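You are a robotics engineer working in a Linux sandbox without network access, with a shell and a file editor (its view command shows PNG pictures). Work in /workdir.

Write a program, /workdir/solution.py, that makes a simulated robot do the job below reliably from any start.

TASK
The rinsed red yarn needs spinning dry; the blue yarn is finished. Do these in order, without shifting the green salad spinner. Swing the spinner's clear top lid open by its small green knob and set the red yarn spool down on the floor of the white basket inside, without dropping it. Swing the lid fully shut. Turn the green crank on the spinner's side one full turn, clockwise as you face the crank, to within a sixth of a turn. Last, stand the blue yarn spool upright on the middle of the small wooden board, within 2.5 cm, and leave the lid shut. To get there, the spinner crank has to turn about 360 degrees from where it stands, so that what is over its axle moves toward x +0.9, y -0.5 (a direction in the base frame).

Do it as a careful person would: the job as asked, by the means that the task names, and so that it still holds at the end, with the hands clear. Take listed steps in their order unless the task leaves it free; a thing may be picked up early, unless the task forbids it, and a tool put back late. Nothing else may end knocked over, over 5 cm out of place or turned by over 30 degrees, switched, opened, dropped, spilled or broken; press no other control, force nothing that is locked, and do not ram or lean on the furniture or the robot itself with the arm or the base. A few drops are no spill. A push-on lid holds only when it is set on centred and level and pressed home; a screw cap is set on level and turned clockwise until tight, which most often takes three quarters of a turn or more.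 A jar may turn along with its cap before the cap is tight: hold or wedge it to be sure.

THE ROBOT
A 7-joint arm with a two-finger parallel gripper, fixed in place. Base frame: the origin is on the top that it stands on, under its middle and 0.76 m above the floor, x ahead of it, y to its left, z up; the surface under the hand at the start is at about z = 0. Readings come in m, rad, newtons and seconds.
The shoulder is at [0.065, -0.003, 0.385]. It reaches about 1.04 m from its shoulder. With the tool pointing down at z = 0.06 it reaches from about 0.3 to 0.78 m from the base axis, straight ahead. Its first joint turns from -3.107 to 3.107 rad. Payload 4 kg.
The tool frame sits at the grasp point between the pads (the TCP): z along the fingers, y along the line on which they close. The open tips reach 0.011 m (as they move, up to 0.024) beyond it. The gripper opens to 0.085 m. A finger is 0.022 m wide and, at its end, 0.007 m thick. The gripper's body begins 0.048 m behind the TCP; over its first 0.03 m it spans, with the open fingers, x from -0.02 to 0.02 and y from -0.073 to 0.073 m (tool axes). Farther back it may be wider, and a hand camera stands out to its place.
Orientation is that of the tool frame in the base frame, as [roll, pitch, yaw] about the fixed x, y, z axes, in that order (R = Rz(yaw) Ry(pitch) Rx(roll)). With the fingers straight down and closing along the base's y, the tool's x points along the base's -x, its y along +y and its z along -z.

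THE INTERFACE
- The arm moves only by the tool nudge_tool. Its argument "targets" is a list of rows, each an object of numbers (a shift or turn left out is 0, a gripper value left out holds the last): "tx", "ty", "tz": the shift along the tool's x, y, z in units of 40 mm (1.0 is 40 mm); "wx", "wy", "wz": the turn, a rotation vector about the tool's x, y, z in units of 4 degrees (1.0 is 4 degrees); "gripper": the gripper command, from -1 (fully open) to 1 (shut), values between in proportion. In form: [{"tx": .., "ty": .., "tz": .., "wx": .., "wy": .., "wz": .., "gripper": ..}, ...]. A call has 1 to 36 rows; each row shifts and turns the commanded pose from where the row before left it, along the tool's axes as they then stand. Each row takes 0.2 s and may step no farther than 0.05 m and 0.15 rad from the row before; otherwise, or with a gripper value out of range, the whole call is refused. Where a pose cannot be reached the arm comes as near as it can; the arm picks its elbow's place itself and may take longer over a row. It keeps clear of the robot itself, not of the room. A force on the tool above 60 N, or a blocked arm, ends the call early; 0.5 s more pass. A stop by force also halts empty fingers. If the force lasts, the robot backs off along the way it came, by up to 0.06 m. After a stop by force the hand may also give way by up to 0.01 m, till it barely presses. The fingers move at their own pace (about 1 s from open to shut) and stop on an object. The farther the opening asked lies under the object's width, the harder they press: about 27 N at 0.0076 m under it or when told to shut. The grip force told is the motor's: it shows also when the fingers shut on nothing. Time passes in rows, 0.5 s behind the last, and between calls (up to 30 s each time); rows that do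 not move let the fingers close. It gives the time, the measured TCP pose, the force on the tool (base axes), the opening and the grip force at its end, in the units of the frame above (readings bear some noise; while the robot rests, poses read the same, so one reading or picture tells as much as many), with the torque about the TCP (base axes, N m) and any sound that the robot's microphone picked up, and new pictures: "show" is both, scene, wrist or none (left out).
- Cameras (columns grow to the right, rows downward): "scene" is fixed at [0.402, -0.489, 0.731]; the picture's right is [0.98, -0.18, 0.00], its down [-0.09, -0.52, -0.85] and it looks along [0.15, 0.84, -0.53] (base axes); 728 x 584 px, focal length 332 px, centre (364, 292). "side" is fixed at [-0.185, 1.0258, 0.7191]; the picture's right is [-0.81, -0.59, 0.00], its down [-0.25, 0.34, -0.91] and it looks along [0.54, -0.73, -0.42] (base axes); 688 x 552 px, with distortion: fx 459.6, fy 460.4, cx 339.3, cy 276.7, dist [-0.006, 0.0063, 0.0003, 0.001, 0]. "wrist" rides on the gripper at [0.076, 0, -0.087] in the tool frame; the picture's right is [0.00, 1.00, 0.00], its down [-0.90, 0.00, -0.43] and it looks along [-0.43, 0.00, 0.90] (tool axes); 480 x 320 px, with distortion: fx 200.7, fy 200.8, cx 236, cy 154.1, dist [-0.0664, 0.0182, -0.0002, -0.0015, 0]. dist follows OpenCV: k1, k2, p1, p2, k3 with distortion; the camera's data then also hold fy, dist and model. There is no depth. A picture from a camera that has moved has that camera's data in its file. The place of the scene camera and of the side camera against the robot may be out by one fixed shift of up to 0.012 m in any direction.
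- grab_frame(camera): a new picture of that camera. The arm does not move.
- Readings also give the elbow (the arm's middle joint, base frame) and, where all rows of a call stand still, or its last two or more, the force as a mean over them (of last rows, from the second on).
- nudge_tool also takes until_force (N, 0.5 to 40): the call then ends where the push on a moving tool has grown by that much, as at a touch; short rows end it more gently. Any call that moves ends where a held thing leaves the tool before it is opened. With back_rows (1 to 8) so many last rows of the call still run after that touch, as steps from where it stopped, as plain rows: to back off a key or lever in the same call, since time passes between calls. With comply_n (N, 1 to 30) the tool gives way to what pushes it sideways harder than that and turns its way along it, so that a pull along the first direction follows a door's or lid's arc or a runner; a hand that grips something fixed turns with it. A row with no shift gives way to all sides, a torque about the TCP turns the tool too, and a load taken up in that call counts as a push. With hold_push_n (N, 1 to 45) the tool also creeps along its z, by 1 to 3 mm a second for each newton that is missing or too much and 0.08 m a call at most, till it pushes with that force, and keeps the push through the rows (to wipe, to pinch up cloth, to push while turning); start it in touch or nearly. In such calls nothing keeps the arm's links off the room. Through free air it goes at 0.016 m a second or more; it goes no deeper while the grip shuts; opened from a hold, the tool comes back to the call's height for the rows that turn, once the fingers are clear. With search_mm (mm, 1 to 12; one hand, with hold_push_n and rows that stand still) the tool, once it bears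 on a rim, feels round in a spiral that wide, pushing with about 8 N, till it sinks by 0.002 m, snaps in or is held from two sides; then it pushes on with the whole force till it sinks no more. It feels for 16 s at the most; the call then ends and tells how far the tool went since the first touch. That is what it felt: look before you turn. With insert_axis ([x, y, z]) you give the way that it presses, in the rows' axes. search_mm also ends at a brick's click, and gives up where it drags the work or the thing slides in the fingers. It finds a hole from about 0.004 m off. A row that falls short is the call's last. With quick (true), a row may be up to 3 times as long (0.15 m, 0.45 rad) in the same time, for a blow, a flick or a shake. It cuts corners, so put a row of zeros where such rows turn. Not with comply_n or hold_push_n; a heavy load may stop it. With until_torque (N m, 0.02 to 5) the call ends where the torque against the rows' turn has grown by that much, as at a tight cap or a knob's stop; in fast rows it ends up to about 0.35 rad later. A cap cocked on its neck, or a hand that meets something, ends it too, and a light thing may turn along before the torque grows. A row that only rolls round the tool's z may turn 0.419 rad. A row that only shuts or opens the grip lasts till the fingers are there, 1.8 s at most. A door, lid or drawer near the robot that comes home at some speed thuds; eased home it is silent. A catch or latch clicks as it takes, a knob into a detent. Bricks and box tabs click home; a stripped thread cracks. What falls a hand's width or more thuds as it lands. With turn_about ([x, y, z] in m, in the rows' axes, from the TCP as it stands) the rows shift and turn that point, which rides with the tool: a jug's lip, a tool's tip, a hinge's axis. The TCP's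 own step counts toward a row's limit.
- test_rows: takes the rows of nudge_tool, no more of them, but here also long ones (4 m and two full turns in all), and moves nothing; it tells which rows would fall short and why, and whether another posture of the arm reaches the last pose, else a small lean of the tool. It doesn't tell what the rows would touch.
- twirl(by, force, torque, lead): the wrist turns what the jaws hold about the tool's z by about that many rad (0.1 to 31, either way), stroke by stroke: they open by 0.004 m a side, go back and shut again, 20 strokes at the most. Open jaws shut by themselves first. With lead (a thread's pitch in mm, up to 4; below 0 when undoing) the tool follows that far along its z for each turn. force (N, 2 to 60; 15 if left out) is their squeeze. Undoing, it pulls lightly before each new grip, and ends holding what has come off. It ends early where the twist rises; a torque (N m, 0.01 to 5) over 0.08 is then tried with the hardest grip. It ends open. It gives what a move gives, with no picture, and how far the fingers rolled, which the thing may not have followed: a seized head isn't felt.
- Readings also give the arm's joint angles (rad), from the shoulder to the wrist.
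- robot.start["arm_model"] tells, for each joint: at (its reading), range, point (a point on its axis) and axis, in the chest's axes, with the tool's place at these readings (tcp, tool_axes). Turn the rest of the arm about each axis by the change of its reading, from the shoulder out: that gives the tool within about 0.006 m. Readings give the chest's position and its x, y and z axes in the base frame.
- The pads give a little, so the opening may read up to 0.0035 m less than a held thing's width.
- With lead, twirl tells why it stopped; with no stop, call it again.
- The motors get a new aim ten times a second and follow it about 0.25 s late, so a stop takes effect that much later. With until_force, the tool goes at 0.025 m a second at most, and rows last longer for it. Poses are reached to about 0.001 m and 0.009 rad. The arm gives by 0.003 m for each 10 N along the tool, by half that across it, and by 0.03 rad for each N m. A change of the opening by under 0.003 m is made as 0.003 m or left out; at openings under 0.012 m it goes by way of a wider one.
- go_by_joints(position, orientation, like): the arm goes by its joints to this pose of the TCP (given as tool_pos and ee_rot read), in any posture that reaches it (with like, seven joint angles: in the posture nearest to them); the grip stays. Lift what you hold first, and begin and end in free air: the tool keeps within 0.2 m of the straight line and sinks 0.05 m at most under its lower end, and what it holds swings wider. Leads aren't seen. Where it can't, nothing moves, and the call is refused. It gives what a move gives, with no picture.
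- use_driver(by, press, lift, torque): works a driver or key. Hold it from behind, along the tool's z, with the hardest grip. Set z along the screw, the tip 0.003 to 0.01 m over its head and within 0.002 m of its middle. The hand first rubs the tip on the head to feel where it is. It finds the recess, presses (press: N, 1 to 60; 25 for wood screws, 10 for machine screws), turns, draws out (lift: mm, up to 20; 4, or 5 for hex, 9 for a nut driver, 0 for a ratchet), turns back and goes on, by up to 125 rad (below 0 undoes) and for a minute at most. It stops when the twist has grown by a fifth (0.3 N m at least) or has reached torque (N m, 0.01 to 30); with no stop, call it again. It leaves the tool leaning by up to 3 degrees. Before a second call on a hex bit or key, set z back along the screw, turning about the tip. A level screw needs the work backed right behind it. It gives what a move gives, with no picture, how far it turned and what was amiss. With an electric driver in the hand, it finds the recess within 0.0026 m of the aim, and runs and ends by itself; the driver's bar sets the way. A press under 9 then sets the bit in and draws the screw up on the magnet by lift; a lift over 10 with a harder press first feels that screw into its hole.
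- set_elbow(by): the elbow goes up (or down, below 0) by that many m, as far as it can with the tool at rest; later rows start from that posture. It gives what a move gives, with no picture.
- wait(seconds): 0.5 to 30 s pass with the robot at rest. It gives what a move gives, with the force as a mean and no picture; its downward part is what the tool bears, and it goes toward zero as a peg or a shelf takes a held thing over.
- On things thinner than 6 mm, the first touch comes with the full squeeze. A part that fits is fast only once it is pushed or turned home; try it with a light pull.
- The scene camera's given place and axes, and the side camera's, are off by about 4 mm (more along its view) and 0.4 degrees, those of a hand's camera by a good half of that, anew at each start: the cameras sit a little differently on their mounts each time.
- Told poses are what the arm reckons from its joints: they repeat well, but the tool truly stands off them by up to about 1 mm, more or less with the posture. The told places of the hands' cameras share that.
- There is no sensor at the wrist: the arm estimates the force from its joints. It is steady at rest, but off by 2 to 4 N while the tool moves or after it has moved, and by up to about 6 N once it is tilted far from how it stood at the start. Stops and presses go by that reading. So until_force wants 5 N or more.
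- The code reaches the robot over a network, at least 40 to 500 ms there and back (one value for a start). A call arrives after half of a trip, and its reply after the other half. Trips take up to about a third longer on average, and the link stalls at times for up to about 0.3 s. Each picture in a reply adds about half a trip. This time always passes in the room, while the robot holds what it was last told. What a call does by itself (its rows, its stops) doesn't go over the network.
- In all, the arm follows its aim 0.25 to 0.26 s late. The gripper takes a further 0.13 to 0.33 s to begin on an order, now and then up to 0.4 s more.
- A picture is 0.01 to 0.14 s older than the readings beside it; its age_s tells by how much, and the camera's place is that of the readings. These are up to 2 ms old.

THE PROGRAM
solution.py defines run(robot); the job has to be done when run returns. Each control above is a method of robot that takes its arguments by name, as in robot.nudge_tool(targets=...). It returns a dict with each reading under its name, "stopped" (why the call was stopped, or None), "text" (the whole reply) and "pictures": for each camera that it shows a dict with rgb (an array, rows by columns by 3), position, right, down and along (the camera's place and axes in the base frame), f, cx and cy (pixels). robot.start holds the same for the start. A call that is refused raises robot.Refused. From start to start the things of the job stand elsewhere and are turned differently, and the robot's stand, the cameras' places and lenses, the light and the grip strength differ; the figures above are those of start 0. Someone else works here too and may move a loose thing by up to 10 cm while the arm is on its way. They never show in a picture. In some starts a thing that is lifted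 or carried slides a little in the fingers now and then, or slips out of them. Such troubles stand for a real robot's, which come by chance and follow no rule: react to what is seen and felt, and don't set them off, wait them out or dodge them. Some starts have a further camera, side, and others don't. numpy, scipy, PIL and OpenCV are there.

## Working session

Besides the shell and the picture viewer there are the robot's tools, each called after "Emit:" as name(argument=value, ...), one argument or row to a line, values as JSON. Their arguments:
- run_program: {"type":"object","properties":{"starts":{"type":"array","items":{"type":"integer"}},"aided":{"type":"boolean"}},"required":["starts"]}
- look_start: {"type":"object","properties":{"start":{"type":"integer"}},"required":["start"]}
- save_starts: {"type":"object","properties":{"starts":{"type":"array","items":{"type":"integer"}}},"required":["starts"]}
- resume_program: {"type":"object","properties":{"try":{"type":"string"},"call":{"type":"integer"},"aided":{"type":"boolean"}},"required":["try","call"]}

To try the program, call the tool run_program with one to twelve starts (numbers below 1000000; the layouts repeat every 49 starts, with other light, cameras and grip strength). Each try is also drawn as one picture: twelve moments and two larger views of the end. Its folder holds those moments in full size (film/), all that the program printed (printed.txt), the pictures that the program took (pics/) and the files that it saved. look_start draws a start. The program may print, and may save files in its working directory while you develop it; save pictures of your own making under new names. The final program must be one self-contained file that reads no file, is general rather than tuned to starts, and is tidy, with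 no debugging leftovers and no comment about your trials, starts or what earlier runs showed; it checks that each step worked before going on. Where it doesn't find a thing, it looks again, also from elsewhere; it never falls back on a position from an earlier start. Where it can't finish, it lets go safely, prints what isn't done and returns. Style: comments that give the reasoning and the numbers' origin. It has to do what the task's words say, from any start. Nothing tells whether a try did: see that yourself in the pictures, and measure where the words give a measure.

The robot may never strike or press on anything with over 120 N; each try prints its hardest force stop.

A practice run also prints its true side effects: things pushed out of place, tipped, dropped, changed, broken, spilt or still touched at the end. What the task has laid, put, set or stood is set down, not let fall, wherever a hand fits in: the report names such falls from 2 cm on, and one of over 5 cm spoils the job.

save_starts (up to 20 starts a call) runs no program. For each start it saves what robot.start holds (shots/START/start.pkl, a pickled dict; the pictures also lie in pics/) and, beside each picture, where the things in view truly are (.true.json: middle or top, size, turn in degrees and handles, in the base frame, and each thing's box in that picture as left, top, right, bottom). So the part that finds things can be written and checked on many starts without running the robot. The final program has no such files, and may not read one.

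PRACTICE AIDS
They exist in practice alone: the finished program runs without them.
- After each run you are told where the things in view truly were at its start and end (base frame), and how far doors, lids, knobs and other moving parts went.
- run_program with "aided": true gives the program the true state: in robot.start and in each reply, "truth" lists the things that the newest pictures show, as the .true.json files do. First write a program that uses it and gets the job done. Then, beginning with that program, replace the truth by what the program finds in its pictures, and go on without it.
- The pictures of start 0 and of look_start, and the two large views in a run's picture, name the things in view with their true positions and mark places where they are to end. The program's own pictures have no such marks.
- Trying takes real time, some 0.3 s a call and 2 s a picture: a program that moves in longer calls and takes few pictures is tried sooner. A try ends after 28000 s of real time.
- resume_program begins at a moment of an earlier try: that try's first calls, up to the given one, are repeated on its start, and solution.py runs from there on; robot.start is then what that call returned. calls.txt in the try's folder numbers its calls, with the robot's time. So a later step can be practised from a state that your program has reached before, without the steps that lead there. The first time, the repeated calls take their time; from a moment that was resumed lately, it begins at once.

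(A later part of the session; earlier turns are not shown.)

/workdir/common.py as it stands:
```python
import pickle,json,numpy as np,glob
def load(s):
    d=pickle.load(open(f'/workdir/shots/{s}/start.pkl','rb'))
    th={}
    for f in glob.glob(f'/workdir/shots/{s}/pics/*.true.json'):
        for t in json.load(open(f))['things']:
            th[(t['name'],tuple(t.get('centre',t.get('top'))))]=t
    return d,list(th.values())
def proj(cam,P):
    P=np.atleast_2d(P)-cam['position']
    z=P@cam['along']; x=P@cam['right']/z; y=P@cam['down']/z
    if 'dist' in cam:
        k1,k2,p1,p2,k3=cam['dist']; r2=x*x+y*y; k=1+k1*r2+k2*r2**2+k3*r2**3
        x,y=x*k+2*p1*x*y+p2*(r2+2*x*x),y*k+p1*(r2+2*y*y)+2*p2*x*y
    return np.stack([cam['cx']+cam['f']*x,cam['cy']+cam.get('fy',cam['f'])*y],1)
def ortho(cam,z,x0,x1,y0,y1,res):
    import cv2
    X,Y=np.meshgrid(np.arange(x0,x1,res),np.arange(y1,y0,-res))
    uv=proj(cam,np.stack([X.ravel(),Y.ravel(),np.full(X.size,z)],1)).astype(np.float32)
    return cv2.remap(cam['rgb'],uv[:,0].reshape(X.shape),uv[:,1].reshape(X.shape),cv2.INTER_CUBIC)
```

```bash
cd /workdir && grep -v "fit \(board\|red\|blue\)" runs/013_start2/log.txt | cut -c1-250 | head -130
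```

```text
0  start 0 t 0.0 [0.1391, 0.3494, 0.5814] F [0.0, 0.0, 0.0] op 0.0853 0.2 q [1.257, 0.138, -0.11, 1.145, 0.016, 1.857, 1.78] elb 0.000  
   fit spinner OK 3 [0.4582 0.3312 0.0057] yaw 126.5 tilt 0 d 10.8 lid 0.0 crank 0.3 bo 73/73 hi 49/86 ge 25/67 kn 44/50 ha 63/70 {'scene': array([ 1.1, 15.5, -8.4,  0.5,  0. ,  0.2]), 'wrist': array([-0.4, -0.1, -0.2, -0.4,  0.6, -0.3]), 'side': arr
4 survey/viewpoints/travel go_by 0 t 15.4 [0.4097, 0.3411, 0.4554] F [-0.7, 1.5, 0.3] op 0.0853 0.1 q [0.866, 0.354, -0.002, 1.279, 0.154, 1.422, 1.885] elb 0.000  
8 survey/viewpoints/travel go_by 0 t 25.2 [0.4704, 0.2702, 0.4493] F [0.1, -0.3, -1.0] op 0.0853 0.0 q [0.487, 0.37, 0.079, 1.286, -0.26, 1.429, -0.663] elb 0.001  
12 survey/viewpoints/travel go_by 0 t 32.2 [0.4894, 0.2755, 0.4484] F [-0.4, 1.4, -0.3] op 0.0853 0.1 q [0.513, 0.497, 0.168, 1.096, -0.319, 1.604, -2.272] elb 0.003  
   fit spinner OK 9 [ 0.4603  0.3287 -0.0032] yaw 126.7 tilt 0 d 12.5 lid 0.0 crank 0.4 bo 165/165 hi 165/309 ge 51/183 kn 159/180 ha 156/181 {'scene': array([ 1.1, 21.3, -0.3,  0.6, -0.1,  0.1]), 'wrist': array([-0.9, -2.7,  1.9, -0.5,  0.7, -0.4]),
16 survey/inspect/lookouts/travel go_by 0 t 63.0 [0.4663, 0.0013, 0.7365] F [-0.7, 1.8, -1.3] op 0.0853 0.0 q [0.08, 0.0, 0.08, 0.895, 0.0, 1.703, 0.003] elb 0.001  
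   fit spinner OK 3 [ 0.4604  0.3286 -0.0032] yaw 126.7 tilt 0 d 0.1 lid 0.0 crank 0.3 bo 55/55 hi 25/65 ge 11/51 kn 40/50 ha 47/54 
20 survey/inspect/close_by/viewpoints/travel go_by 0 t 71.0 [0.5325, -0.0406, 0.4726] F [-0.8, 0.7, 0.0] op 0.0853 0.1 q [0.003, 0.333, 0.096, 1.241, 0.012, 1.499, -0.759] elb 0.003  
21 survey/inspect/close_by/viewpoints/travel go_by 0 t 74.1 [0.4359, -0.0736, 0.2325] F [-0.2, 1.2, 0.1] op 0.0853 0.1 q [-0.091, 0.667, 0.073, 1.59, 0.037, 1.29, -1.538] elb 0.006  
   fit spinner OK 3 [ 0.4601  0.329  -0.0032] yaw 126.7 tilt 0 d 0.5 lid 0.1 crank 0.4 bo 84/84 hi 25/62 ge 10/52 kn 32/38 ha 47/54 
25 swing_lid/swing nudge 1 t 78.7 [0.4351, -0.0734, 0.2328] F [0.3, 0.7, 0.4] op 0.0505 0.1 q [-0.093, 0.665, 0.073, 1.593, 0.038, 1.288, -1.536] elb 0.000  
26 swing_lid/swing/travel go_by 0 t 83.3 [0.5591, 0.1641, 0.3858] F [-0.1, 1.2, -0.1] op 0.0505 0.0 q [0.344, 0.595, 0.094, 1.1, -0.084, 1.527, -0.517] elb 0.001  
27 swing_lid/swing/travel go_by 0 t 86.2 [0.5343, 0.3858, 0.3334] F [0.0, -0.1, 0.9] op 0.0505 0.0 q [0.641, 0.862, -0.14, 0.77, 0.117, 1.581, 0.147] elb 0.003  
   fit spinner OK 3 [ 0.4608  0.3287 -0.0032] yaw 126.8 tilt 0 d 0.8 lid -0.2 crank 0.0 bo 56/56 hi 30/95 ge 17/78 kn 65/72 ha 59/76 
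31 swing_lid/swing nudge 7 t 90.5 [0.5333, 0.3828, 0.2778] F [0.7, 0.5, 1.0] op 0.0505 0.0 q [0.625, 0.876, -0.145, 0.925, 0.117, 1.41, 0.15] elb 0.002  
32 swing_lid/swing nudge 1 t 92.6 [0.5343, 0.3819, 0.2779] F [2.6, -1.5, 1.1] op 0.0257 20.7 q [0.623, 0.876, -0.143, 0.923, 0.119, 1.41, 0.15] elb 0.000  
33 swing_lid/swing nudge 33 t 100.0 [0.318, 0.2267, 0.483] F [-4.1, 2.9, 15.2] op 0.0257 20.5 q [0.705, -0.408, -0.288, 2.211, 0.524, 0.679, -0.576] elb 0.008  
34 swing_lid/swing nudge 1 t 102.1 [0.318, 0.2267, 0.4829] F [-2.6, 2.4, -0.6] op 0.0505 0.1 q [0.702, -0.408, -0.29, 2.211, 0.522, 0.677, -0.574] elb 0.000  
35 swing_lid/swing nudge 4 t 103.7 [0.2831, 0.209, 0.5111] F [-2.3, 3.2, -0.3] op 0.0505 0.1 q [0.768, -0.501, -0.288, 2.135, 0.431, 0.878, -0.496] elb 0.007  
   fit spinner OK 3 [ 0.4571  0.3272 -0.0032] yaw 126.5 tilt 0 d 4.0 lid 91.0 crank -2.0 bo 55/55 hi 59/87 ge 9/68 kn 57/76 ha 49/70 
39 load_red/inspect/close_by/viewpoints/travel go_by 0 t 108.2 [0.395, -0.0143, 0.6003] F [-2.5, 3.9, 0.0] op 0.0505 0.1 q [0.555, -0.698, 0.166, 2.169, 0.726, 0.682, -0.021] elb 0.004  
40 load_red/inspect/close_by/viewpoints/travel go_by 0 t 110.4 [0.4903, 0.0223, 0.5225] F [-3.7, 1.6, 0.7] op 0.0505 0.0 q [0.284, -0.222, 0.094, 1.951, 0.305, 0.684, -0.044] elb 0.003  
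41 load_red/inspect/close_by/viewpoints/travel go_by 0 t 112.6 [0.5936, 0.0228, 0.3946] F [-1.5, 0.9, 0.1] op 0.0505 0.1 q [0.061, 0.243, 0.065, 1.737, -0.115, 0.684, -0.061] elb 0.001  
42 load_red/inspect/close_by/viewpoints/travel go_by 0 t 114.8 [0.6761, -0.0178, 0.2305] F [-1.5, 2.3, -0.1] op 0.0505 0.0 q [-0.204, 0.716, -0.016, 1.511, -0.515, 0.696, -0.089] elb 0.004  
   fit spinner OK 3 [ 0.4565  0.3268 -0.0032] yaw 126.4 tilt 0 d 0.7 lid 91.7 crank -1.8 bo 75/80 hi 38/62 ge 10/50 kn 28/36 ha 46/53 
46 load_red/pick nudge 1 t 118.6 [0.6762, -0.0177, 0.2311] F [-1.8, 2.4, 0.0] op 0.0853 0.0 q [-0.202, 0.714, -0.014, 1.513, -0.515, 0.695, -0.089] elb 0.000  
47 load_red/pick/travel go_by 0 t 121.6 [0.707, 0.023, 0.1971] F [-0.8, 1.0, -0.6] op 0.0853 0.0 q [-0.093, 0.88, -0.066, 1.216, -0.185, 0.892, -0.162] elb 0.001  
48 load_red/pick/travel go_by 0 t 123.5 [0.7407, 0.0365, 0.1695] F [-0.7, 0.2, 0.6] op 0.0853 0.0 q [0.023, 1.042, -0.093, 0.927, 0.108, 1.082, -0.211] elb 0.004  
   fit spinner OK 3 [ 0.4572  0.3272 -0.0032] yaw 126.5 tilt 0 d 0.8 lid 92.0 crank -2.1 bo 57/59 hi 39/62 ge 9/52 kn 28/36 ha 45/53 
52 load_red/pick nudge 12 t 134.7 [0.7522, 0.0362, 0.0702] F [-0.2, 0.6, -0.9] op 0.0853 0.1 q [0.026, 1.204, -0.08, 0.897, 0.108, 0.949, -0.208] elb 0.001  
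53 load_red/pick nudge 1 t 136.9 [0.752, 0.0362, 0.0704] F [-0.5, 0.1, -0.4] op 0.0592 20.5 q [0.028, 1.203, -0.079, 0.899, 0.106, 0.948, -0.213] elb 0.000  
54 load_red/pick nudge 7 t 139.1 [0.7504, 0.0376, 0.1488] F [0.6, -0.5, -2.0] op 0.0592 20.6 q [0.019, 1.094, -0.106, 0.88, 0.124, 1.079, -0.22] elb 0.003  
55 load_red/put/travel go_by 0 t 143.1 [0.6531, 0.223, 0.4339] F [0.3, 0.8, 0.4] op 0.0592 21.1 q [0.278, 0.574, -0.218, 1.044, 0.206, 1.227, 0.55] elb 0.002  
56 load_red/put/travel go_by 0 t 148.8 [0.457, 0.3278, 0.339] F [-1.0, -0.9, -0.3] op 0.0592 20.6 q [0.536, 0.593, -0.19, 1.271, 0.03, 1.342, 2.203] elb 0.002  
   fit spinner OK 3 [ 0.456   0.3267 -0.0032] yaw 127.0 tilt 0 d 1.3 lid 91.8 crank 0.4 bo 54/54 hi 99/131 ge 11/85 kn 26/36 ha 54/63 
60 load_red/put nudge 11 t 157.1 [0.4564, 0.326, 0.2189] F [0.2, 0.4, -0.8] op 0.0592 20.7 q [0.543, 0.728, -0.173, 1.44, 0.044, 1.059, 2.208] elb 0.001  
61 load_red/put nudge 21 t 161.6 [0.4567, 0.3276, 0.1894] F [-1.5, 0.1, 1.6] op 0.0595 19.9 q [0.543, 0.77, -0.175, 1.47, 0.056, 0.986, 2.199] elb 0.000 stopped in row 19: the force on the tool changed by as much as was asked; the commanded pose now 
62 load_red/put/release nudge 1 t 163.1 [0.4568, 0.3276, 0.1894] F [-1.5, 0.4, 1.5] op 0.0853 0.1 q [0.539, 0.775, -0.176, 1.459, 0.052, 0.998, 2.203] elb 0.000  
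63 load_red/put nudge 7 t 165.2 [0.4676, 0.3268, 0.2892] F [-0.1, 0.0, 0.2] op 0.0853 0.1 q [0.517, 0.672, -0.206, 1.302, 0.051, 1.258, 2.206] elb 0.002  
   fit spinner OK 3 [ 0.4564  0.3264 -0.0032] yaw 126.6 tilt 0 d 0.5 lid 91.8 crank -0.7 bo 53/53 hi 77/124 ge 12/91 kn 28/35 ha 46/54 
67 swing_lid/swing nudge 1 t 172.7 [0.4675, 0.3268, 0.2885] F [-0.1, 0.0, 0.2] op 0.0505 0.0 q [0.517, 0.672, -0.204, 1.302, 0.051, 1.258, 2.206] elb 0.000  
68 swing_lid/swing/travel go_by 0 t 175.9 [0.5179, 0.0254, 0.3312] F [-1.6, 0.9, 0.4] op 0.0505 0.1 q [0.169, 0.489, 0.145, 1.468, -0.028, 1.29, 2.171] elb 0.003  
69 swing_lid/swing/travel go_by 0 t 177.9 [0.391, -0.2089, 0.3759] F [0.4, 0.8, 0.3] op 0.0505 0.0 q [-0.145, 0.307, 0.55, 1.634, -0.138, 1.326, 2.161] elb 0.000  
70 swing_lid/swing/travel go_by 0 t 181.1 [0.3543, 0.0252, 0.3373] F [-0.2, 0.4, -0.8] op 0.0505 0.1 q [-0.426, 0.436, 0.098, 1.901, -0.574, 1.491, 1.648] elb 0.003  
71 swing_lid/swing/travel go_by 0 t 183.4 [0.3319, 0.1592, 0.4638] F [-2.7, 2.9, -2.7] op 0.0505 0.1 q [-0.675, 0.572, -0.318, 2.164, -1.014, 1.669, 1.145] elb 0.001  
   fit spinner OK 3 [ 0.4574  0.3273 -0.0032] yaw 126.6 tilt 0 d 1.4 lid 91.4 crank -2.0 bo 55/55 hi 40/86 ge 8/51 kn 38/69 ha 47/53 
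75 swing_lid/swing nudge 7 t 187.7 [0.3256, 0.2159, 0.4652] F [-2.8, 2.3, -1.1] op 0.0505 0.0 q [-0.569, 0.543, -0.367, 2.25, -1.154, 1.562, 1.171] elb 0.000  
76 swing_lid/swing nudge 1 t 190.0 [0.3258, 0.2147, 0.4683] F [-3.4, 0.1, 6.7] op 0.026 20.5 q [-0.572, 0.541, -0.368, 2.248, -1.155, 1.571, 1.171] elb 0.000  
77 swing_lid/swing nudge 33 t 197.4 [0.5363, 0.371, 0.2748] F [-4.2, -1.1, 5.6] op 0.026 20.4 q [0.192, 1.121, -0.105, 0.939, -0.864, 1.613, -0.981] elb 0.002  
78 swing_lid/swing nudge 1 t 199.4 [0.5363, 0.371, 0.2747] F [-1.0, 0.7, -0.1] op 0.0499 0.1 q [0.192, 1.121, -0.106, 0.939, -0.864, 1.613, -0.981] elb 0.000  
79 swing_lid/swing nudge 4 t 200.9 [0.5658, 0.3323, 0.2985] F [-1.7, 1.0, -0.6] op 0.0499 0.1 q [0.136, 1.15, -0.099, 0.785, -0.848, 1.742, -1.042] elb 0.003  
   fit spinner OK 3 [ 0.457   0.3266 -0.0032] yaw 127.2 tilt 0 d 0.8 lid 0.2 crank -0.0 bo 56/56 hi 18/78 ge 12/51 kn 54/77 ha 47/54 
83 turn_crank/swing nudge 1 t 204.2 [0.5658, 0.3324, 0.2988] F [-1.5, 1.1, -0.4] op 0.036 0.0 q [0.134, 1.15, -0.099, 0.787, -0.848, 1.742, -1.04] elb 0.000  
84 turn_crank/swing/travel go_by 0 t 207.6 [0.4519, 0.3994, 0.3537] F [-0.4, -0.3, -1.3] op 0.036 0.0 q [0.218, 1.072, -0.572, 0.81, -0.394, 1.744, -0.393] elb 0.003  
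85 turn_crank/swing/travel go_by 0 t 210.4 [0.3657, 0.441, 0.419] F [0.8, 1.0, -0.4] op 0.036 0.0 q [0.295, 0.979, -1.03, 0.848, 0.042, 1.726, 0.271] elb 0.007  
86 turn_crank/swing/travel go_by 0 t 212.5 [0.3197, 0.5223, 0.2752] F [0.6, 0.2, 0.1] op 0.036 0.0 q [0.572, 1.037, -0.965, 1.007, 0.417, 1.424, 0.36] elb 0.001  
87 turn_crank/swing/travel go_by 0 t 214.3 [0.2515, 0.5966, 0.1749] F [-0.1, 1.2, 0.6] op 0.036 0.1 q [0.866, 1.075, -0.843, 1.169, 0.744, 1.114, 0.473] elb 0.006  
88 turn_crank/swing/travel go_by 0 t 216.6 [0.323, 0.5038, 0.0902] F [-1.4, -0.1, 0.8] op 0.036 0.1 q [0.937, 1.185, -0.654, 1.157, 0.885, 1.285, 0.501] elb 0.005  
   fit spinner OK 3 [ 0.4571  0.326  -0.0032] yaw 128.1 tilt 0 d 0.6 lid 0.1 crank 3.1 bo 52/63 hi 8/35 ge 2/29 kn 31/38 ha 68/76 
92 turn_crank/swing nudge 7 t 220.7 [0.3329, 0.4896, 0.0371] F [-0.4, 0.3, 0.3] op 0.036 0.0 q [0.937, 1.22, -0.585, 1.276, 0.979, 1.114, 0.396] elb 0.003  
93 turn_crank/swing nudge 1 t 222.7 [0.333, 0.49, 0.0374] F [-0.1, 0.9, 1.3] op 0.022 20.4 q [0.935, 1.222, -0.586, 1.271, 0.972, 1.119, 0.396] elb 0.000  
94 turn_crank/swing nudge 19 t 227.3 [0.3659, 0.5173, 0.0628] F [-3.7, 5.4, -5.1] op 0.0217 19.8 q [1.393, 1.244, -0.093, 1.787, 1.979, 1.11, -1.253] elb 0.005  
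95 turn_crank/swing nudge 1 t 229.8 [0.3661, 0.5165, 0.0622] F [-3.5, 4.0, 0.2] op 0.036 0.0 q [1.395, 1.248, -0.091, 1.785, 1.974, 1.112, -1.246] elb 0.000  
96 turn_crank/swing nudge 4 t 231.4 [0.3207, 0.5008, 0.0897] F [-3.4, 2.9, -0.1] op 0.036 0.0 q [1.464, 1.182, -0.138, 1.881, 1.894, 1.173, -1.265] elb 0.002  
97 turn_crank/swing/travel go_by 0 t 234.5 [0.263, 0.7013, 0.2166] F [-2.2, 1.9, -0.5] op 0.036 0.1 q [1.381, 1.091, -0.482, 1.293, 1.677, 1.192, -1.136] elb 0.006  
98 turn_crank/swing/travel go_by 0 t 239.3 [0.3477, 0.5289, 0.1147] F [-2.5, 1.5, 0.8] op 0.036 0.1 q [1.072, 1.175, -0.602, 1.19, 1.157, 1.337, 0.199] elb 0.004  
   fit spinner OK 3 [ 0.4542  0.326  -0.0032] yaw 128.3 tilt 0 d 2.9 lid 0.2 crank 58.3 bo 80/101 hi 19/54 ge 5/51 kn 32/38 ha 74/80 
102 turn_crank/swing nudge 7 t 243.3 [0.3703, 0.5165, 0.0665] F [-2.5, 2.9, 1.4] op 0.036 0.2 q [1.04, 1.244, -0.567, 1.196, 1.19, 1.26, 0.202] elb 0.003  
103 turn_crank/swing nudge 1 t 245.4 [0.3707, 0.5175, 0.0673] F [-0.4, 3.5, 1.0] op 0.0217 20.1 q [1.04, 1.244, -0.567, 1.192, 1.189, 1.26, 0.204] elb 0.000  
104 turn_crank/swing nudge 19 t 250.0 [0.3653, 0.5134, 0.1263] F [-2.6, 6.0, -0.3] op 0.0217 20.0 q [1.456, 1.316, -0.145, 1.667, 1.817, 1.473, -1.278] elb 0.002  
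105 turn_crank/swing nudge 1 t 251.3 [0.3653, 0.513, 0.1258] F [-4.2, 3.5, -0.1] op 0.036 0.1 q [1.456, 1.318, -0.145, 1.665, 1.815, 1.477, -1.279] elb 0.000  
106 turn_crank/swing nudge 4 t 252.9 [0.3116, 0.5033, 0.1372] F [-3.9, 4.1, 1.3] op 0.036 0.1 q [1.531, 1.297, -0.208, 1.705, 1.733, 1.553, -1.297] elb 0.003  
107 turn_crank/swing/travel go_by 0 t 255.2 [0.2943, 0.6011, 0.1883] F [-4.5, 2.5, -0.1] op 0.036 0.1 q [1.485, 1.194, -0.335, 1.363, 1.613, 1.482, -1.079] elb 0.010  
108 turn_crank/swing/travel go_by 0 t 257.1 [0.2938, 0.6845, 0.2862] F [-2.9, 2.5, -0.9] op 0.036 0.0 q [1.407, 1.098, -0.506, 1.025, 1.518, 1.449, -0.853] elb 0.008  
109 turn_crank/swing/travel go_by 0 t 262.0 [0.3497, 0.5361, 0.1807] F [-1.6, 1.2, 1.4] op 0.036 0.1 q [1.082, 1.178, -0.661, 0.908, 1.038, 1.599, 0.515] elb 0.001  
   fit spinner OK 3 [ 0.453   0.3243 -0.0032] yaw 128.8 tilt 0 d 2.0 lid 0.1 crank 118.2 bo 80/83 hi 7/52 ge 8/46 kn 31/38 ha 43/52 
113 turn_crank/swing nudge 7 t 270.0 [0.3697, 0.5173, 0.132] F [-1.0, 1.1, 1.5] op 0.036 0.0 q [1.031, 1.225, -0.641, 0.97, 1.049, 1.511, 0.518] elb 0.001  
114 turn_crank/swing nudge 1 t 272.1 [0.3705, 0.518, 0.1328] F [1.6, 3.1, 2.8] op 0.0217 20.7 q [1.03, 1.223, -0.641, 0.969, 1.051, 1.51, 0.518] elb 0.000  
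115 turn_crank/swing nudge 19 t 276.7 [0.3187, 0.4768, 0.1626] F [-2.0, 4.0, 5.1] op 0.0217 20.3 q [1.45, 1.148, -0.279, 1.82, 1.682, 1.473, -1.157] elb 0.001  
116 turn_crank/swing nudge 1 t 278.5 [0.3185, 0.4766, 0.1625] F [-2.8, 3.6, -0.4] op 0.0363 0.0 q [1.452, 1.15, -0.278, 1.82, 1.684, 1.477, -1.161] elb 0.000  
117 turn_crank/swing nudge 4 t 280.1 [0.266, 0.469, 0.1781] F [-3.0, 3.5, -1.1] op 0.0363 0.1 q [1.534, 1.114, -0.333, 1.836, 1.576, 1.529, -1.152] elb 0.002  
118 turn_crank/swing/travel go_by 0 t 282.4 [0.2565, 0.5642, 0.22] F [-2.7, 3.2, 0.8] op 0.036 0.1 q [1.436, 1.059, -0.485, 1.484, 1.508, 1.52, -0.977] elb 0.002  
119 turn_crank/swing/travel go_by 0 t 284.3 [0.2745, 0.6403, 0.302] F [-2.7, 2.2, -1.3] op 0.036 0.1 q [1.337, 1.005, -0.632, 1.134, 1.436, 1.515, -0.812] elb 0.004  
120 turn_crank/swing/travel go_by 0 t 289.2 [0.3131, 0.4997, 0.2148] F [-0.9, 2.0, 0.6] op 0.036 0.0 q [1.021, 1.091, -0.744, 1.009, 0.932, 1.667, 0.552] elb 0.005  
   fit spinner OK 3 [ 0.4513  0.3231 -0.0032] yaw 129.4 tilt 0 d 2.1 lid 0.1 crank 179.1 bo 86/89 hi 7/40 ge 3/39 kn 31/38 ha 44/52 
124 turn_crank/swing nudge 7 t 293.3 [0.3253, 0.4769, 0.1667] F [-0.9, 1.7, 1.6] op 0.036 0.0 q [0.963, 1.117, -0.726, 1.136, 0.951, 1.545, 0.52] elb 0.003  
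125 turn_crank/swing nudge 1 t 295.2 [0.3257, 0.4774, 0.1674] F [-1.4, 1.1, 4.0] op 0.0217 20.7 q [0.965, 1.115, -0.726, 1.138, 0.951, 1.543, 0.518] elb 0.000  
126 turn_crank/swing nudge 19 t 299.7 [0.274, 0.4349, 0.1287] F [-0.6, 3.4, 2.9] op 0.0217 21.0 q [1.475, 1.133, -0.339, 1.974, 1.66, 1.403, -1.223] elb 0.002  
127 turn_crank/swing nudge 1 t 301.1 [0.2728, 0.4347, 0.1286] F [-3.3, 2.5, 0.0] op 0.036 0.0 q [1.477, 1.133, -0.34, 1.974, 1.658, 1.403, -1.223] elb 0.000  
128 turn_crank/swing nudge 4 t 302.6 [0.2246, 0.4266, 0.1535] F [-2.8, 3.5, -0.9] op 0.0363 0.0 q [1.56, 1.082, -0.4, 1.988, 1.538, 1.457, -1.218] elb 0.001  
129 turn_crank/swing/travel go_by 0 t 305.1 [0.1898, 0.6037, 0.1756] F [-1.7, 2.8, -0.5] op 0.036 0.0 q [1.424, 1.044, -0.55, 1.676, 1.737, 1.288, -0.911] elb 0.006  
130 turn_crank/swing/travel go_by 0 t 307.0 [0.2155, 0.7581, 0.3051] F [-4.2, 3.6, -0.5] op 0.036 0.2 q [1.262, 1.028, -0.756, 1.36, 1.962, 1.168, -0.602] elb 0.001  
131 turn_crank/swing/travel go_by 0 t 309.6 [0.3089, 0.606, 0.2169] F [-1.4, 2.0, 0.0] op 0.036 0.1 q [1.161, 1.066, -0.723, 1.234, 1.4, 1.398, -0.052] elb 0.007  
132 turn_crank/swing/travel go_by 0 t 312.1 [0.2682, 0.4688, 0.1817] F [0.3, 1.1, 2.1] op 0.0363 0.0 q [1.025, 1.141, -0.799, 1.101, 0.913, 1.693, 0.49] elb 0.004  
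   fit spinner OK 3 [ 0.4499  0.3224 -0.0032] yaw 130.2 tilt 0 d 1.6 lid 0.1 crank 242.2 bo 77/86 hi 11/52 ge 12/61 kn 30/37 ha 28/32 
136 turn_crank/swing nudge 7 t 316.2 [0.2762, 0.4393, 0.1307] F [-0.2, 1.3, 1.8] op 0.036 0.1 q [0.974, 1.152, -0.766, 1.292, 0.956, 1.525, 0.382] elb 0.001  
137 turn_crank/swing nudge 1 t 318.3 [0.277, 0.4399, 0.1308] F [2.2, 1.8, 1.3] op 0.0217 20.7 q [0.974, 1.15, -0.764, 1.293, 0.96, 1.522, 0.377] elb 0.000  
138 turn_crank/swing nudge 19 t 322.9 [0.271, 0.4346, 0.065] F [0.2, 3.1, 3.8] op 0.0217 20.5 q [1.436, 1.25, -0.363, 1.861, 1.649, 1.361, -1.133] elb 0.002  
139 turn_crank/swing nudge 1 t 324.4 [0.2693, 0.434, 0.0631] F [-2.4, 2.4, 0.7] op 0.0363 0.1 q [1.44, 1.255, -0.363, 1.861, 1.649, 1.363, -1.138] elb 0.000  
140 turn_crank/swing nudge 4 t 326.0 [0.2231, 0.4303, 0.0928] F [-3.0, 3.2, 0.5] op 0.0363 0.1 q [1.515, 1.197, -0.421, 1.878, 1.539, 1.415, -1.129] elb 0.002  
141 turn_crank/swing/travel go_by 0 t 328.6 [0.2362, 0.6509, 0.3161] F [-3.0, 2.1, -0.9] op 0.036 0.1 q [1.272, 0.923, -0.71, 1.641, 1.909, 1.403, -1.155] elb 0.008  
142 turn_crank/swing/travel go_by 0 t 331.4 [0.2981, 0.5655, 0.2256] F [-1.7, 1.4, 1.5] op 0.036 0.0 q [1.086, 1.005, -0.81, 1.429, 1.436, 1.412, -0.492] elb 0.004  
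143 turn_crank/swing/travel go_by 0 t 334.3 [0.2716, 0.5269, 0.1812] F [0.0, 0.8, 0.4] op 0.0363 0.2 q [0.941, 1.049, -0.812, 1.213, 0.894, 1.365, 0.188] elb 0.006  
144 turn_crank/swing/travel go_by 0 t 337.2 [0.2369, 0.5682, 0.2151] F [0.3, -0.1, -1.5] op 0.0363 0.0 q [0.761, 1.124, -0.902, 0.998, 0.421, 1.353, 0.834] elb 0.002  
145 turn_crank/swing/travel go_by 0 t 339.4 [0.2865, 0.4688, 0.12] F [0.1, 0.7, 0.4] op 0.036 0.0 q [0.836, 1.229, -0.707, 0.991, 0.56, 1.52, 0.862] elb 0.000  
   fit spinner OK 3 [ 0.4479  0.321  -0.0032] yaw 130.7 tilt 0 d 2.4 lid -0.0 crank 300.2 bo 56/67 hi 22/58 ge 5/44 kn 21/28 ha 68/68 
149 turn_crank/swing nudge 7 t 343.5 [0.273, 0.4455, 0.0687] F [1.0, -0.2, 1.5] op 0.036 0.1 q [0.815, 1.262, -0.684, 1.131, 0.588, 1.374, 0.829] elb 0.002  
150 turn_crank/swing nudge 1 t 345.6 [0.2725, 0.4456, 0.0688] F [0.1, 1.9, 1.7] op 0.0217 21.0 q [0.817, 1.258, -0.682, 1.136, 0.59, 1.368, 0.822] elb 0.000  
151 turn_crank/swing nudge 19 t 350.4 [0.3031, 0.4712, 0.0371] F [-2.8, 1.5, 2.6] op 0.0217 20.7 q [1.351, 1.021, 0.007, 1.986, 2.103, 0.517, -1.175] elb 0.002  
152 turn_crank/swing nudge 1 t 351.8 [0.3041, 0.4714, 0.0349] F [-1.9, 1.3, -0.5] op 0.036 0.1 q [1.346, 1.026, 0.002, 1.983, 2.108, 0.52, -1.176] elb 0.000  
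153 turn_crank/swing nudge 4 t 354.1 [0.2767, 0.4569, 0.0799] F [-0.6, 2.8, -0.6] op 0.036 0.1 q [1.421, 0.901, 0.021, 2.075, 1.993, 0.499, -1.117] elb 0.000  
   fit spinner OK 3 [ 0.4471  0.3188 -0.0032] yaw 131.6 tilt 0 d 2.3 lid 0.1 crank 358.3 bo 62/65 hi 23/62 ge 14/47 kn 31/37 ha 87/97 
157 stand_blue/standing/inspect/close_by/viewpoints/travel go_by 0 t 358.2 [0.356, 0.5977, 0.3286] F [-3.1, 2.4, -1.9] op 0.036 0.0 q [1.058, 0.593, -0.295, 1.923, 2.241, 0.6, -1.403] elb 0.008  
158 stand_blue/standing/inspect/close_by/viewpoints/travel go_by 0 t 360.6 [0.6466, 0.2944, 0.4266] F [-3.5, 3.9, 1.8] op 0.036 0.1 q [0.876, 0.522, 0.077, 1.808, 1.747, 0.827, -1.41] elb 0.005  
159 stand_blue/standing/inspect/close_by/viewpoints/travel go_by 0 t 363.1 [0.6356, -0.0687, 0.4966] F [-2.1, 2.7, 2.6] op 0.036 0.0 q [0.7, 0.452, 0.449, 1.684, 1.213, 1.047, -1.367] elb 0.002  
160 stand_blue/standing/inspect/close_by/viewpoints/travel go_by 0 t 365.6 [0.4573, -0.2637, 0.5052] F [-0.4, 0.9, 2.0] op 0.036 0.0 q [0.501, 0.387, 0.789, 1.56, 0.688, 1.286, -1.332] elb 0.002  
161 stand_blue/standing/inspect/close_by/viewpoints/travel go_by 0 t 367.5 [0.4637, -0.1493, 0.3432] F [-0.5, -0.4, 0.9] op 0.036 0.0 q [0.368, 0.478, 0.449, 1.695, 0.457, 1.19, -1.309] elb 0.001  
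162 stand_blue/standing/inspect/close_by/viewpoints/travel go_by 0 t 370.1 [0.4068, -0.0194, 0.2289] F [0.9, -0.4, 1.3] op 0.036 0.1 q [0.225, 0.567, 0.099, 1.819, 0.223, 1.11, -1.274] elb 0.002  
   fit spinner OK 3 [ 0.4471  0.3188 -0.0032] yaw 131.7 tilt 0 d 0.1 lid 0.0 crank 357.4 bo 64/66 hi 21/62 ge 8/50 kn 30/37 ha 40/49 
166 stand_blue/pick nudge 1 t 374.5 [0.4069, -0.0193, 0.2288] F [0.9, -0.4, 1.3] op 0.0853 0.2 q [0.225, 0.567, 0.099, 1.819, 0.223, 1.11, -1.274] elb 0.000  
167 stand_blue/pick/travel go_by 0 t 381.1 [0.3859, -0.0905, 0.1669] F [-0.2, 1.1, -0.9] op 0.0853 0.1 q [-0.14, 0.613, 0.248, 1.962, -0.234, 0.843, 0.042] elb 0.003  
   fit spinner OK 3 [ 0.4469  0.3186 -0.0032] yaw 131.6 tilt 0 d 0.2 lid 0.0 crank 357.4 bo 65/70 hi 21/62 ge 7/50 kn 30/37 ha 42/49 
171 stand_blue/pick nudge 11 t 387.9 [0.365, -0.0771, 0.0694] F [0.8, 0.3, 1.3] op 0.0853 0.1 q [-0.185, 0.819, 0.157, 2.066, -0.318, 0.531, 0.112] elb 0.001  
172 stand_blue/pick nudge 1 t 390.2 [0.3655, -0.0773, 0.0696] F [0.8, 0.1, 1.4] op 0.0592 20.6 q [-0.188, 0.817, 0.155, 2.07, -0.319, 0.525, 0.115] elb 0.000  
173 stand_blue/pick nudge 7 t 392.3 [0.3649, -0.0772, 0.1496] F [-0.1, 0.4, -1.7] op 0.0589 20.6 q [-0.14, 0.616, 0.222, 2.058, -0.25, 0.737, 0.052] elb 0.002  
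174 stand_blue/put/travel go_by 0 t 397.6 [0.5555, -0.2087, 0.2472] F [0.0, 0.1, -0.8] op 0.0589 20.3 q [-0.213, 0.614, 0.269, 1.56, -0.162, 0.873, 1.278] elb 0.002  
175 stand_blue/put/travel go_by 0 t 400.9 [0.6442, -0.2798, 0.1611] F [-0.2, -0.3, -0.5] op 0.0589 20.8 q [-0.326, 0.929, 0.059, 1.236, 0.201, 0.834, 2.108] elb 0.002  
   fit spinner OK 3 [ 0.4471  0.3188 -0.0032] yaw 131.6 tilt 0 d 0.3 lid -0.0 crank 357.0 bo 56/56 hi 22/62 ge 6/50 kn 29/37 ha 41/49 
179 stand_blue/put nudge 6 t 404.7 [0.6498, -0.2806, 0.1108] F [0.0, 1.2, 1.0] op 0.0589 20.2 q [-0.332, 1.016, 0.052, 1.225, 0.208, 0.761, 2.098] elb 0.002  
```

```bash
cd /workdir && for d in runs/012_* runs/013_*; do echo $d; grep "fit spinner" $d/log.txt | grep scene | cut -c1-420; grep "survey/viewpoints" $d/log.txt | cut -c1-100; tail -1 $d/log.txt; done; cat dev/lib.py dev/t_find.py dev/par.sh; ls runs/013_start1 runs/013_start1/pics | head -30
```

```text
runs/012_start0
   fit spinner OK 3 [0.5448 0.0392 0.0054] yaw -118.0 tilt 0 d 8.7 lid 0.0 crank -0.8 bo 80/80 hi 40/53 ge 18/51 kn 39/39 ha 58/58 {'scene': array([ 0.7, 12.8, 12.9,  1.2,  0.2, -0.7]), 'wrist': array([ 0.1,  0.1, -0.5, -0.5,  0.6,  0.8]), 'side': array([ 1.2, -1.3,  3.1, -0.6, -0.2,  0.2])}
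   fit spinner OK 9 [ 0.5485  0.0371 -0.0006] yaw -117.8 tilt 0 d 11.5 lid 0.0 crank -1.2 bo 186/186 hi 177/264 ge 49/155 kn 139/140 ha 176/178 {'scene': array([ 5.5, 21.7, 13.6,  1.4,  0.1, -0.9]), 'wrist': array([ 0.2,  0.6,  0.5, -0.2,  0.6,  0.1]), 'side': array([ 6. ,  1.4, 10.2, -0.7, -0.5,  0.1])}
4 survey/viewpoints/travel go_by 0 t 13.5 [0.4119, 0.2187, 0.5362] F [-0.4, 1.1, -0.4] op 0.0853 0.0
5 survey/viewpoints/travel go_by 0 t 15.1 [0.5265, 0.086, 0.4524] F [-0.3, 2.2, -0.8] op 0.0853 0.0 
9 survey/viewpoints/travel go_by 0 t 24.2 [0.541, -0.0182, 0.4486] F [1.3, 1.3, 0.6] op 0.0853 0.1 q
13 survey/viewpoints/travel go_by 0 t 29.1 [0.5158, -0.0644, 0.4196] F [0.9, 4.0, -0.3] op 0.0853 0.
14 survey/viewpoints/travel go_by 0 t 33.1 [0.4936, -0.1068, 0.4068] F [2.9, 3.2, -0.5] op 0.0853 0.
cpu 139.297446312
runs/012_start3
   fit spinner OK 3 [ 0.3526 -0.114   0.0018] yaw 84.4 tilt 0 d 21.3 lid 0.0 crank 0.4 bo 69/70 hi 63/78 ge 31/43 kn 43/43 ha 54/54 {'scene': array([18.3,  7.8,  2.7, -0. ,  0. ,  0.2]), 'wrist': array([ 0.2,  0.9, -0.2, -0.2,  0.1, -0. ]), 'side': array([-2.4,  0.1,  8.7, -0. ,  0.1, -0.2])}
   fit spinner OK 9 [ 0.3528 -0.1138 -0.0015] yaw 84.1 tilt 0 d 22.1 lid 0.0 crank -0.1 bo 186/189 hi 152/249 ge 81/121 kn 148/150 ha 154/159 {'scene': array([15.9, 11.7,  5.1,  0.1,  0.1,  0.4]), 'wrist': array([-0.9, -2. ,  2.9, -0.4,  0.1,  0.1]), 'side': array([-6.6,  3. ,  9.2, -0.1,  0.3, -0.2])}
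4 survey/viewpoints/travel go_by 0 t 12.9 [0.3884, -0.0458, 0.4429] F [3.0, -0.6, 1.3] op 0.0851 0.0
8 survey/viewpoints/travel go_by 0 t 22.3 [0.3928, -0.0577, 0.4431] F [2.0, -1.2, -1.1] op 0.0851 0.
12 survey/viewpoints/travel go_by 0 t 25.2 [0.3761, -0.113, 0.4397] F [3.6, -0.1, 0.3] op 0.0851 0.0
13 survey/viewpoints/travel go_by 0 t 27.5 [0.361, -0.1703, 0.4467] F [1.4, -0.7, 1.2] op 0.0851 0.0
cpu 93.89374663199999
runs/013_start1
   fit spinner OK 3 [ 0.3522  0.3761 -0.0034] yaw -160.9 tilt 0 d 17.0 lid 0.0 crank 1.1 bo 77/77 hi 68/75 ge 35/49 kn 38/38 ha 56/57 {'scene': array([ 0.5,  9. ,  4.1, -0. , -0.1,  0.2]), 'wrist': array([-0.5,  0.2, -1. ,  0.1,  0.8,  0.3]), 'side': array([ 6.7, 12.8,  9.3, -0.2,  0.1, -0.3])}
   fit spinner OK 9 [0.36   0.3555 0.0207] yaw -160.9 tilt 0 d 5.0 lid 0.0 crank 2.4 bo 231/231 hi 172/288 ge 79/118 kn 87/145 ha 118/153 {'scene': array([ 14.2,  -7.5, -19.7,  -0. ,  -0. ,   0.3]), 'wrist': array([ 0.7, -2.1,  1.3, -0. ,  0.1,  0. ]), 'side': array([  1.4,  -0.1, -19.2,  -0.1,   0.2,  -0.2])}
4 survey/viewpoints/travel go_by 0 t 16.1 [0.3148, 0.3958, 0.4453] F [1.5, -0.8, 2.1] op 0.0851 0.2 
8 survey/viewpoints/travel go_by 0 t 24.2 [0.3796, 0.3235, 0.4451] F [-1.2, -0.4, 0.8] op 0.0851 0.0
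12 survey/viewpoints/travel go_by 0 t 30.6 [0.3916, 0.331, 0.4336] F [-0.3, 1.6, 0.1] op 0.0851 0.1 
cpu 222.036607992
runs/013_start2
   fit spinner OK 3 [0.4582 0.3312 0.0057] yaw 126.5 tilt 0 d 10.8 lid 0.0 crank 0.3 bo 73/73 hi 49/86 ge 25/67 kn 44/50 ha 63/70 {'scene': array([ 1.1, 15.5, -8.4,  0.5,  0. ,  0.2]), 'wrist': array([-0.4, -0.1, -0.2, -0.4,  0.6, -0.3]), 'side': array([ -2.7,  22.6, -14.3,   0.9,   0.5,   0.4])}
   fit spinner OK 9 [ 0.4603  0.3287 -0.0032] yaw 126.7 tilt 0 d 12.5 lid 0.0 crank 0.4 bo 165/165 hi 165/309 ge 51/183 kn 159/180 ha 156/181 {'scene': array([ 1.1, 21.3, -0.3,  0.6, -0.1,  0.1]), 'wrist': array([-0.9, -2.7,  1.9, -0.5,  0.7, -0.4]), 'side': array([ -2.2,  31.5, -13. ,   0.8,   0.3,   0.3])}
4 survey/viewpoints/travel go_by 0 t 15.4 [0.4097, 0.3411, 0.4554] F [-0.7, 1.5, 0.3] op 0.0853 0.1 
8 survey/viewpoints/travel go_by 0 t 25.2 [0.4704, 0.2702, 0.4493] F [0.1, -0.3, -1.0] op 0.0853 0.0
12 survey/viewpoints/travel go_by 0 t 32.2 [0.4894, 0.2755, 0.4484] F [-0.4, 1.4, -0.3] op 0.0853 0.
cpu 92.84310822299999
runs/013_start4
   fit spinner OK 3 [ 0.5843  0.1722 -0.001 ] yaw 134.2 tilt 0 d 15.7 lid 0.0 crank -0.1 bo 93/93 hi 73/90 ge 45/62 kn 39/41 ha 66/68 {'scene': array([-3. ,  7.3, 12.7, -0.2, -0.1, -0. ]), 'wrist': array([-0.5, -0.2, -0.7, -0.8,  0.4, -0. ]), 'side': array([ -4.5,  32.1, -12.5,   1.1,   0.2,   0.2])}
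   fit spinner OK 9 [ 0.5825  0.1713 -0.0007] yaw 134.3 tilt 0 d 11.4 lid 0.0 crank -0.4 bo 225/225 hi 238/307 ge 107/163 kn 158/163 ha 173/182 {'scene': array([-2. ,  6.7, 11.4, -0.2, -0.1, -0. ]), 'wrist': array([ 0.3,  2.9, -6.5, -0.2,  0. , -0. ]), 'side': array([ -1.9,  32.6, -11.4,   1.2,   0.1,   0.1])}
4 survey/viewpoints/travel go_by 0 t 16.1 [0.4973, 0.0225, 0.5202] F [0.7, -0.3, 0.8] op 0.0852 0.0 
5 survey/viewpoints/travel go_by 0 t 17.8 [0.587, 0.1442, 0.4504] F [-0.1, -0.6, 0.2] op 0.0852 0.1 
6 survey/viewpoints/travel go_by 0 t 19.8 [0.5544, 0.1368, 0.4495] F [-1.1, 0.4, 1.1] op 0.0852 0.0 
10 survey/viewpoints/travel go_by 0 t 29.4 [0.5271, 0.2125, 0.4424] F [-1.1, -0.3, 0.3] op 0.0852 0.
14 survey/viewpoints/travel go_by 0 t 32.2 [0.5375, 0.1516, 0.4274] F [0.2, 0.4, 0.1] op 0.0852 0.0 
15 survey/viewpoints/travel go_by 0 t 34.2 [0.5656, 0.0948, 0.4414] F [0.2, 0.3, 0.8] op 0.0852 0.0 
cpu 63.124291382
runs/013_start5
   fit spinner OK 3 [0.4891 0.2718 0.0065] yaw -161.0 tilt 0 d 11.9 lid 0.0 crank 0.2 bo 80/80 hi 74/74 ge 40/49 kn 41/41 ha 54/54 {'scene': array([ -5.4,   6.5, -10.8,  -0.6,  -0.3,   0.1]), 'wrist': array([0.1, 0.5, 0.2, 0.4, 0.8, 0.1]), 'side': array([-1.3, -0.6,  1.6,  0.1, -0.1, -0.2])}
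   fit spinner OK 9 [ 0.4958  0.2646 -0.001 ] yaw -161.3 tilt 0 d 7.2 lid 0.0 crank -0.2 bo 189/189 hi 256/263 ge 103/137 kn 142/142 ha 152/158 {'scene': array([  0.1,  16.8, -10.5,  -0.5,  -0.1,   0.2]), 'wrist': array([-2. , -0. ,  3.7, -0.1,  0.2,  0.4]), 'side': array([-2. ,  6.8, -2.6, -0. ,  0.1, -0.1])}
4 survey/viewpoints/travel go_by 0 t 14.9 [0.5087, 0.0391, 0.5119] F [-0.9, -0.9, 1.1] op 0.0853 0.1
5 survey/viewpoints/travel go_by 0 t 17.2 [0.4813, 0.221, 0.4564] F [-0.4, -1.3, 1.0] op 0.0853 0.2 
9 survey/viewpoints/travel go_by 0 t 29.1 [0.5275, 0.1586, 0.4319] F [-1.5, -1.3, 1.0] op 0.0853 0.1
13 survey/viewpoints/travel go_by 0 t 32.1 [0.4729, 0.2215, 0.4291] F [0.1, -0.6, 0.5] op 0.0853 0.1
14 survey/viewpoints/travel go_by 0 t 34.1 [0.4372, 0.2814, 0.4575] F [0.4, -0.9, -0.2] op 0.0853 0.
cpu 57.654200435
runs/013_start7
   fit spinner OK 3 [ 0.4411  0.2215 -0.0016] yaw 31.2 tilt 0 d 9.2 lid 0.0 crank -0.5 bo 81/82 hi 40/80 ge 9/35 kn 43/43 ha 36/36 {'scene': array([ 2.2,  9.9,  6.1,  0.1, -0.2,  0.5]), 'wrist': array([ 0. ,  0.2, -0.8, -0.3,  0.3, -0. ]), 'side': array([-2.5, 11.4,  0.9,  0.2,  0.3,  0.1])}
   fit spinner OK 9 [0.4416 0.2202 0.0021] yaw 31.5 tilt 0 d 4.1 lid 0.0 crank -0.4 bo 198/201 hi 148/264 ge 36/127 kn 152/152 ha 129/130 {'scene': array([ 6.8,  9. ,  2.7,  0.1, -0.5,  0.4]), 'wrist': array([-0.5,  4. , -6.6, -0. ,  0.1, -0. ]), 'side': array([-2.1,  7.9, -1. ,  0.2,  0.2,  0. ])}
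4 survey/viewpoints/travel go_by 0 t 17.2 [0.4522, 0.1723, 0.4463] F [-1.2, -0.4, -1.5] op 0.0851 0.
8 survey/viewpoints/travel go_by 0 t 28.8 [0.4884, 0.1304, 0.4275] F [1.1, 0.9, -2.3] op 0.0851 0.0 
12 survey/viewpoints/travel go_by 0 t 32.9 [0.4376, 0.1921, 0.4238] F [-0.1, -0.5, -1.4] op 0.0851 0
13 survey/viewpoints/travel go_by 0 t 35.1 [0.4024, 0.2508, 0.4452] F [0.3, 0.3, -0.4] op 0.0851 0.1
cpu 52.359979399
runs/013_start8
   fit spinner OK 3 [0.5986 0.3423 0.3046] yaw -123.0 tilt 0 d 6.1 lid 0.0 crank -0.1 bo 80/82 hi 45/61 ge 38/45 kn 29/31 ha 74/74 {'scene': array([-1.1,  6.2, -5. ,  0.1, -0.1,  0.3]), 'wrist': array([-0.6,  0.5, -0.2, -1.2,  0.1,  0.1]), 'side': array([ 3.5,  4.6,  8.6,  0.1,  0.1, -0.2])}
   fit spinner OK 9 [0.5954 0.3445 0.2991] yaw -123.1 tilt 0 d 10.8 lid 0.0 crank 0.0 bo 204/204 hi 215/301 ge 159/197 kn 162/169 ha 220/220 {'scene': array([-2.9, 13.6, -4.6,  0.1, -0. ,  0.4]), 'wrist': array([ 2.2,  2.4, -1.4, -0.2, -0.1,  0.1]), 'side': array([ 1.4, 10.2, 14.4,  0.2,  0.2, -0.2])}
4 survey/viewpoints/travel go_by 0 t 17.6 [0.4486, -0.0106, 0.5899] F [0.0, 1.6, -0.7] op 0.0853 0.0
5 survey/viewpoints/travel go_by 0 t 24.7 [0.5034, 0.2254, 0.7067] F [-0.4, 0.9, -0.3] op 0.0853 0.0
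9 survey/viewpoints/travel go_by 0 t 33.3 [0.4849, 0.2979, 0.7129] F [0.3, 0.8, 0.6] op 0.0853 0.1 q
13 survey/viewpoints/travel go_by 0 t 46.7 [0.508, 0.2656, 0.71] F [-0.9, 0.9, 0.1] op 0.0853 0.0 q 
cpu 51.948654585999996
import sys,time,glob; sys.path.insert(0,'/workdir'); sys.path.insert(0,'/workdir/dev')
from common import load,proj
from fit0 import pose_truth
for f in sorted(glob.glob('/workdir/src/p*.py')): exec(compile(open(f).read(),f,'exec'))
np.set_printoptions(precision=3,suppress=True,linewidth=200)
def tool_of(d):
    T=shift(d['tool_pos']); T[:3,:3]=Rotation.from_euler('xyz',d['ee_rot']).as_matrix(); return T
def cam_of(c):
    T=shift(c['position']); T[:3,:3]=np.array([c['right'],c['down'],c['along']]).T; return T
def world_of(s):
    d,th=load(s); w=World(Arm(d)); p=pose_truth(th); w.things['spinner']=shift(p[:3])@turn(Z,p[3])
    sp=[t for t in th if t['name']=='yarn spool']
    def redness(t):
        r=0
        for c in d['pictures'].values():
            u=proj(c,t['centre'])[0].astype(int)
            if 0<=u[0]<c['rgb'].shape[1] and 0<=u[1]<c['rgb'].shape[0]: px=c['rgb'][u[1],u[0]].astype(float); r+=px[0]-px[1]
        return r
    sp.sort(key=redness); w.things['blue spool']=shift(sp[0]['centre']); w.things['red spool']=shift(sp[1]['centre'])
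    b=[t for t in th if t['name']=='breakfast board'][0]; w.things['board']=shift(np.r_[b['centre'][:2],w.table])@turn(Z,(b['yaw']+90)*DEG)
    return d,w
from lib import *
class R: pass
def mk(d,cams):
    r=R(); r.start=dict(d); r.start['pictures']={k:v for k,v in d['pictures'].items() if k in cams}
    h=Hand(r); w=World(Arm(d)); return w,Eyes(w,h),r
def fmt(r): return ' '.join('%s %d/%d'%(k[:2],r.met[k],r.due[k]) for k in r.met if k!='wall')
last=[None]; _fit=Eyes.fit
def fit(*a,**k): last[0]=_fit(*a,**k); return last[0]
Eyes.fit=fit
if __name__=='__main__':
  cams=sys.argv[1].split(',')
  for s in map(int,sys.argv[2:]):
    d,true=world_of(s); w,e,r=mk(d,cams); V=e.views(r.start['pictures']); out=[]; t0=time.time()
    for n in ('spinner','board','red spool','blue spool'):
        ok=e.calibrate(V) if n=='spinner' else e.find(n,V)
        b=between(true.things[n],last[0].pose)
        ya=(b[5]/DEG+90)%180-90 if n=='board' else b[5]/DEG if n=='spinner' else np.arccos(min(1,last[0].pose[2,2]))/DEG
        bad=norm(b[:3])>.035 or abs(ya)>8
        out.append('%s%s %2.0fmm %2.0f° %s'%({(1,1):'!!!FALSE ',(1,0):'',(0,1):'(lost) ',(0,0):'(MISSED) '}[int(ok),int(bad)],n[:3],1000*norm(b[:3]),ya,fmt(last[0]) if bad or not ok else ''))
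        if 'spinner' not in w.things: break
    print(s,'%.0fs'%(time.time()-t0),' | '.join(out),flush=True)
#!/bin/bash
# par.sh script args... : runs over starts 0..35 on two cores
python "$@" $(seq 0 17) > /tmp/a.txt 2>&1 &
python "$@" $(seq 18 35) > /tmp/b.txt 2>&1
wait; cat /tmp/a.txt /tmp/b.txt
runs/013_start1:
calls.txt
film
film.png
log.txt
pics
printed.txt
shots.pkl
solution.py

runs/013_start1/pics:
000_scene.json
000_scene.png
000_side.json
000_side.png
000_wrist.json
000_wrist.png
001_scene.json
001_scene.png
002_wrist.json
002_wrist.png
003_side.json
003_side.png
006_scene.json
006_scene.png
007_wrist.json
007_wrist.png
008_side.json
008_side.png
011_scene.json
```

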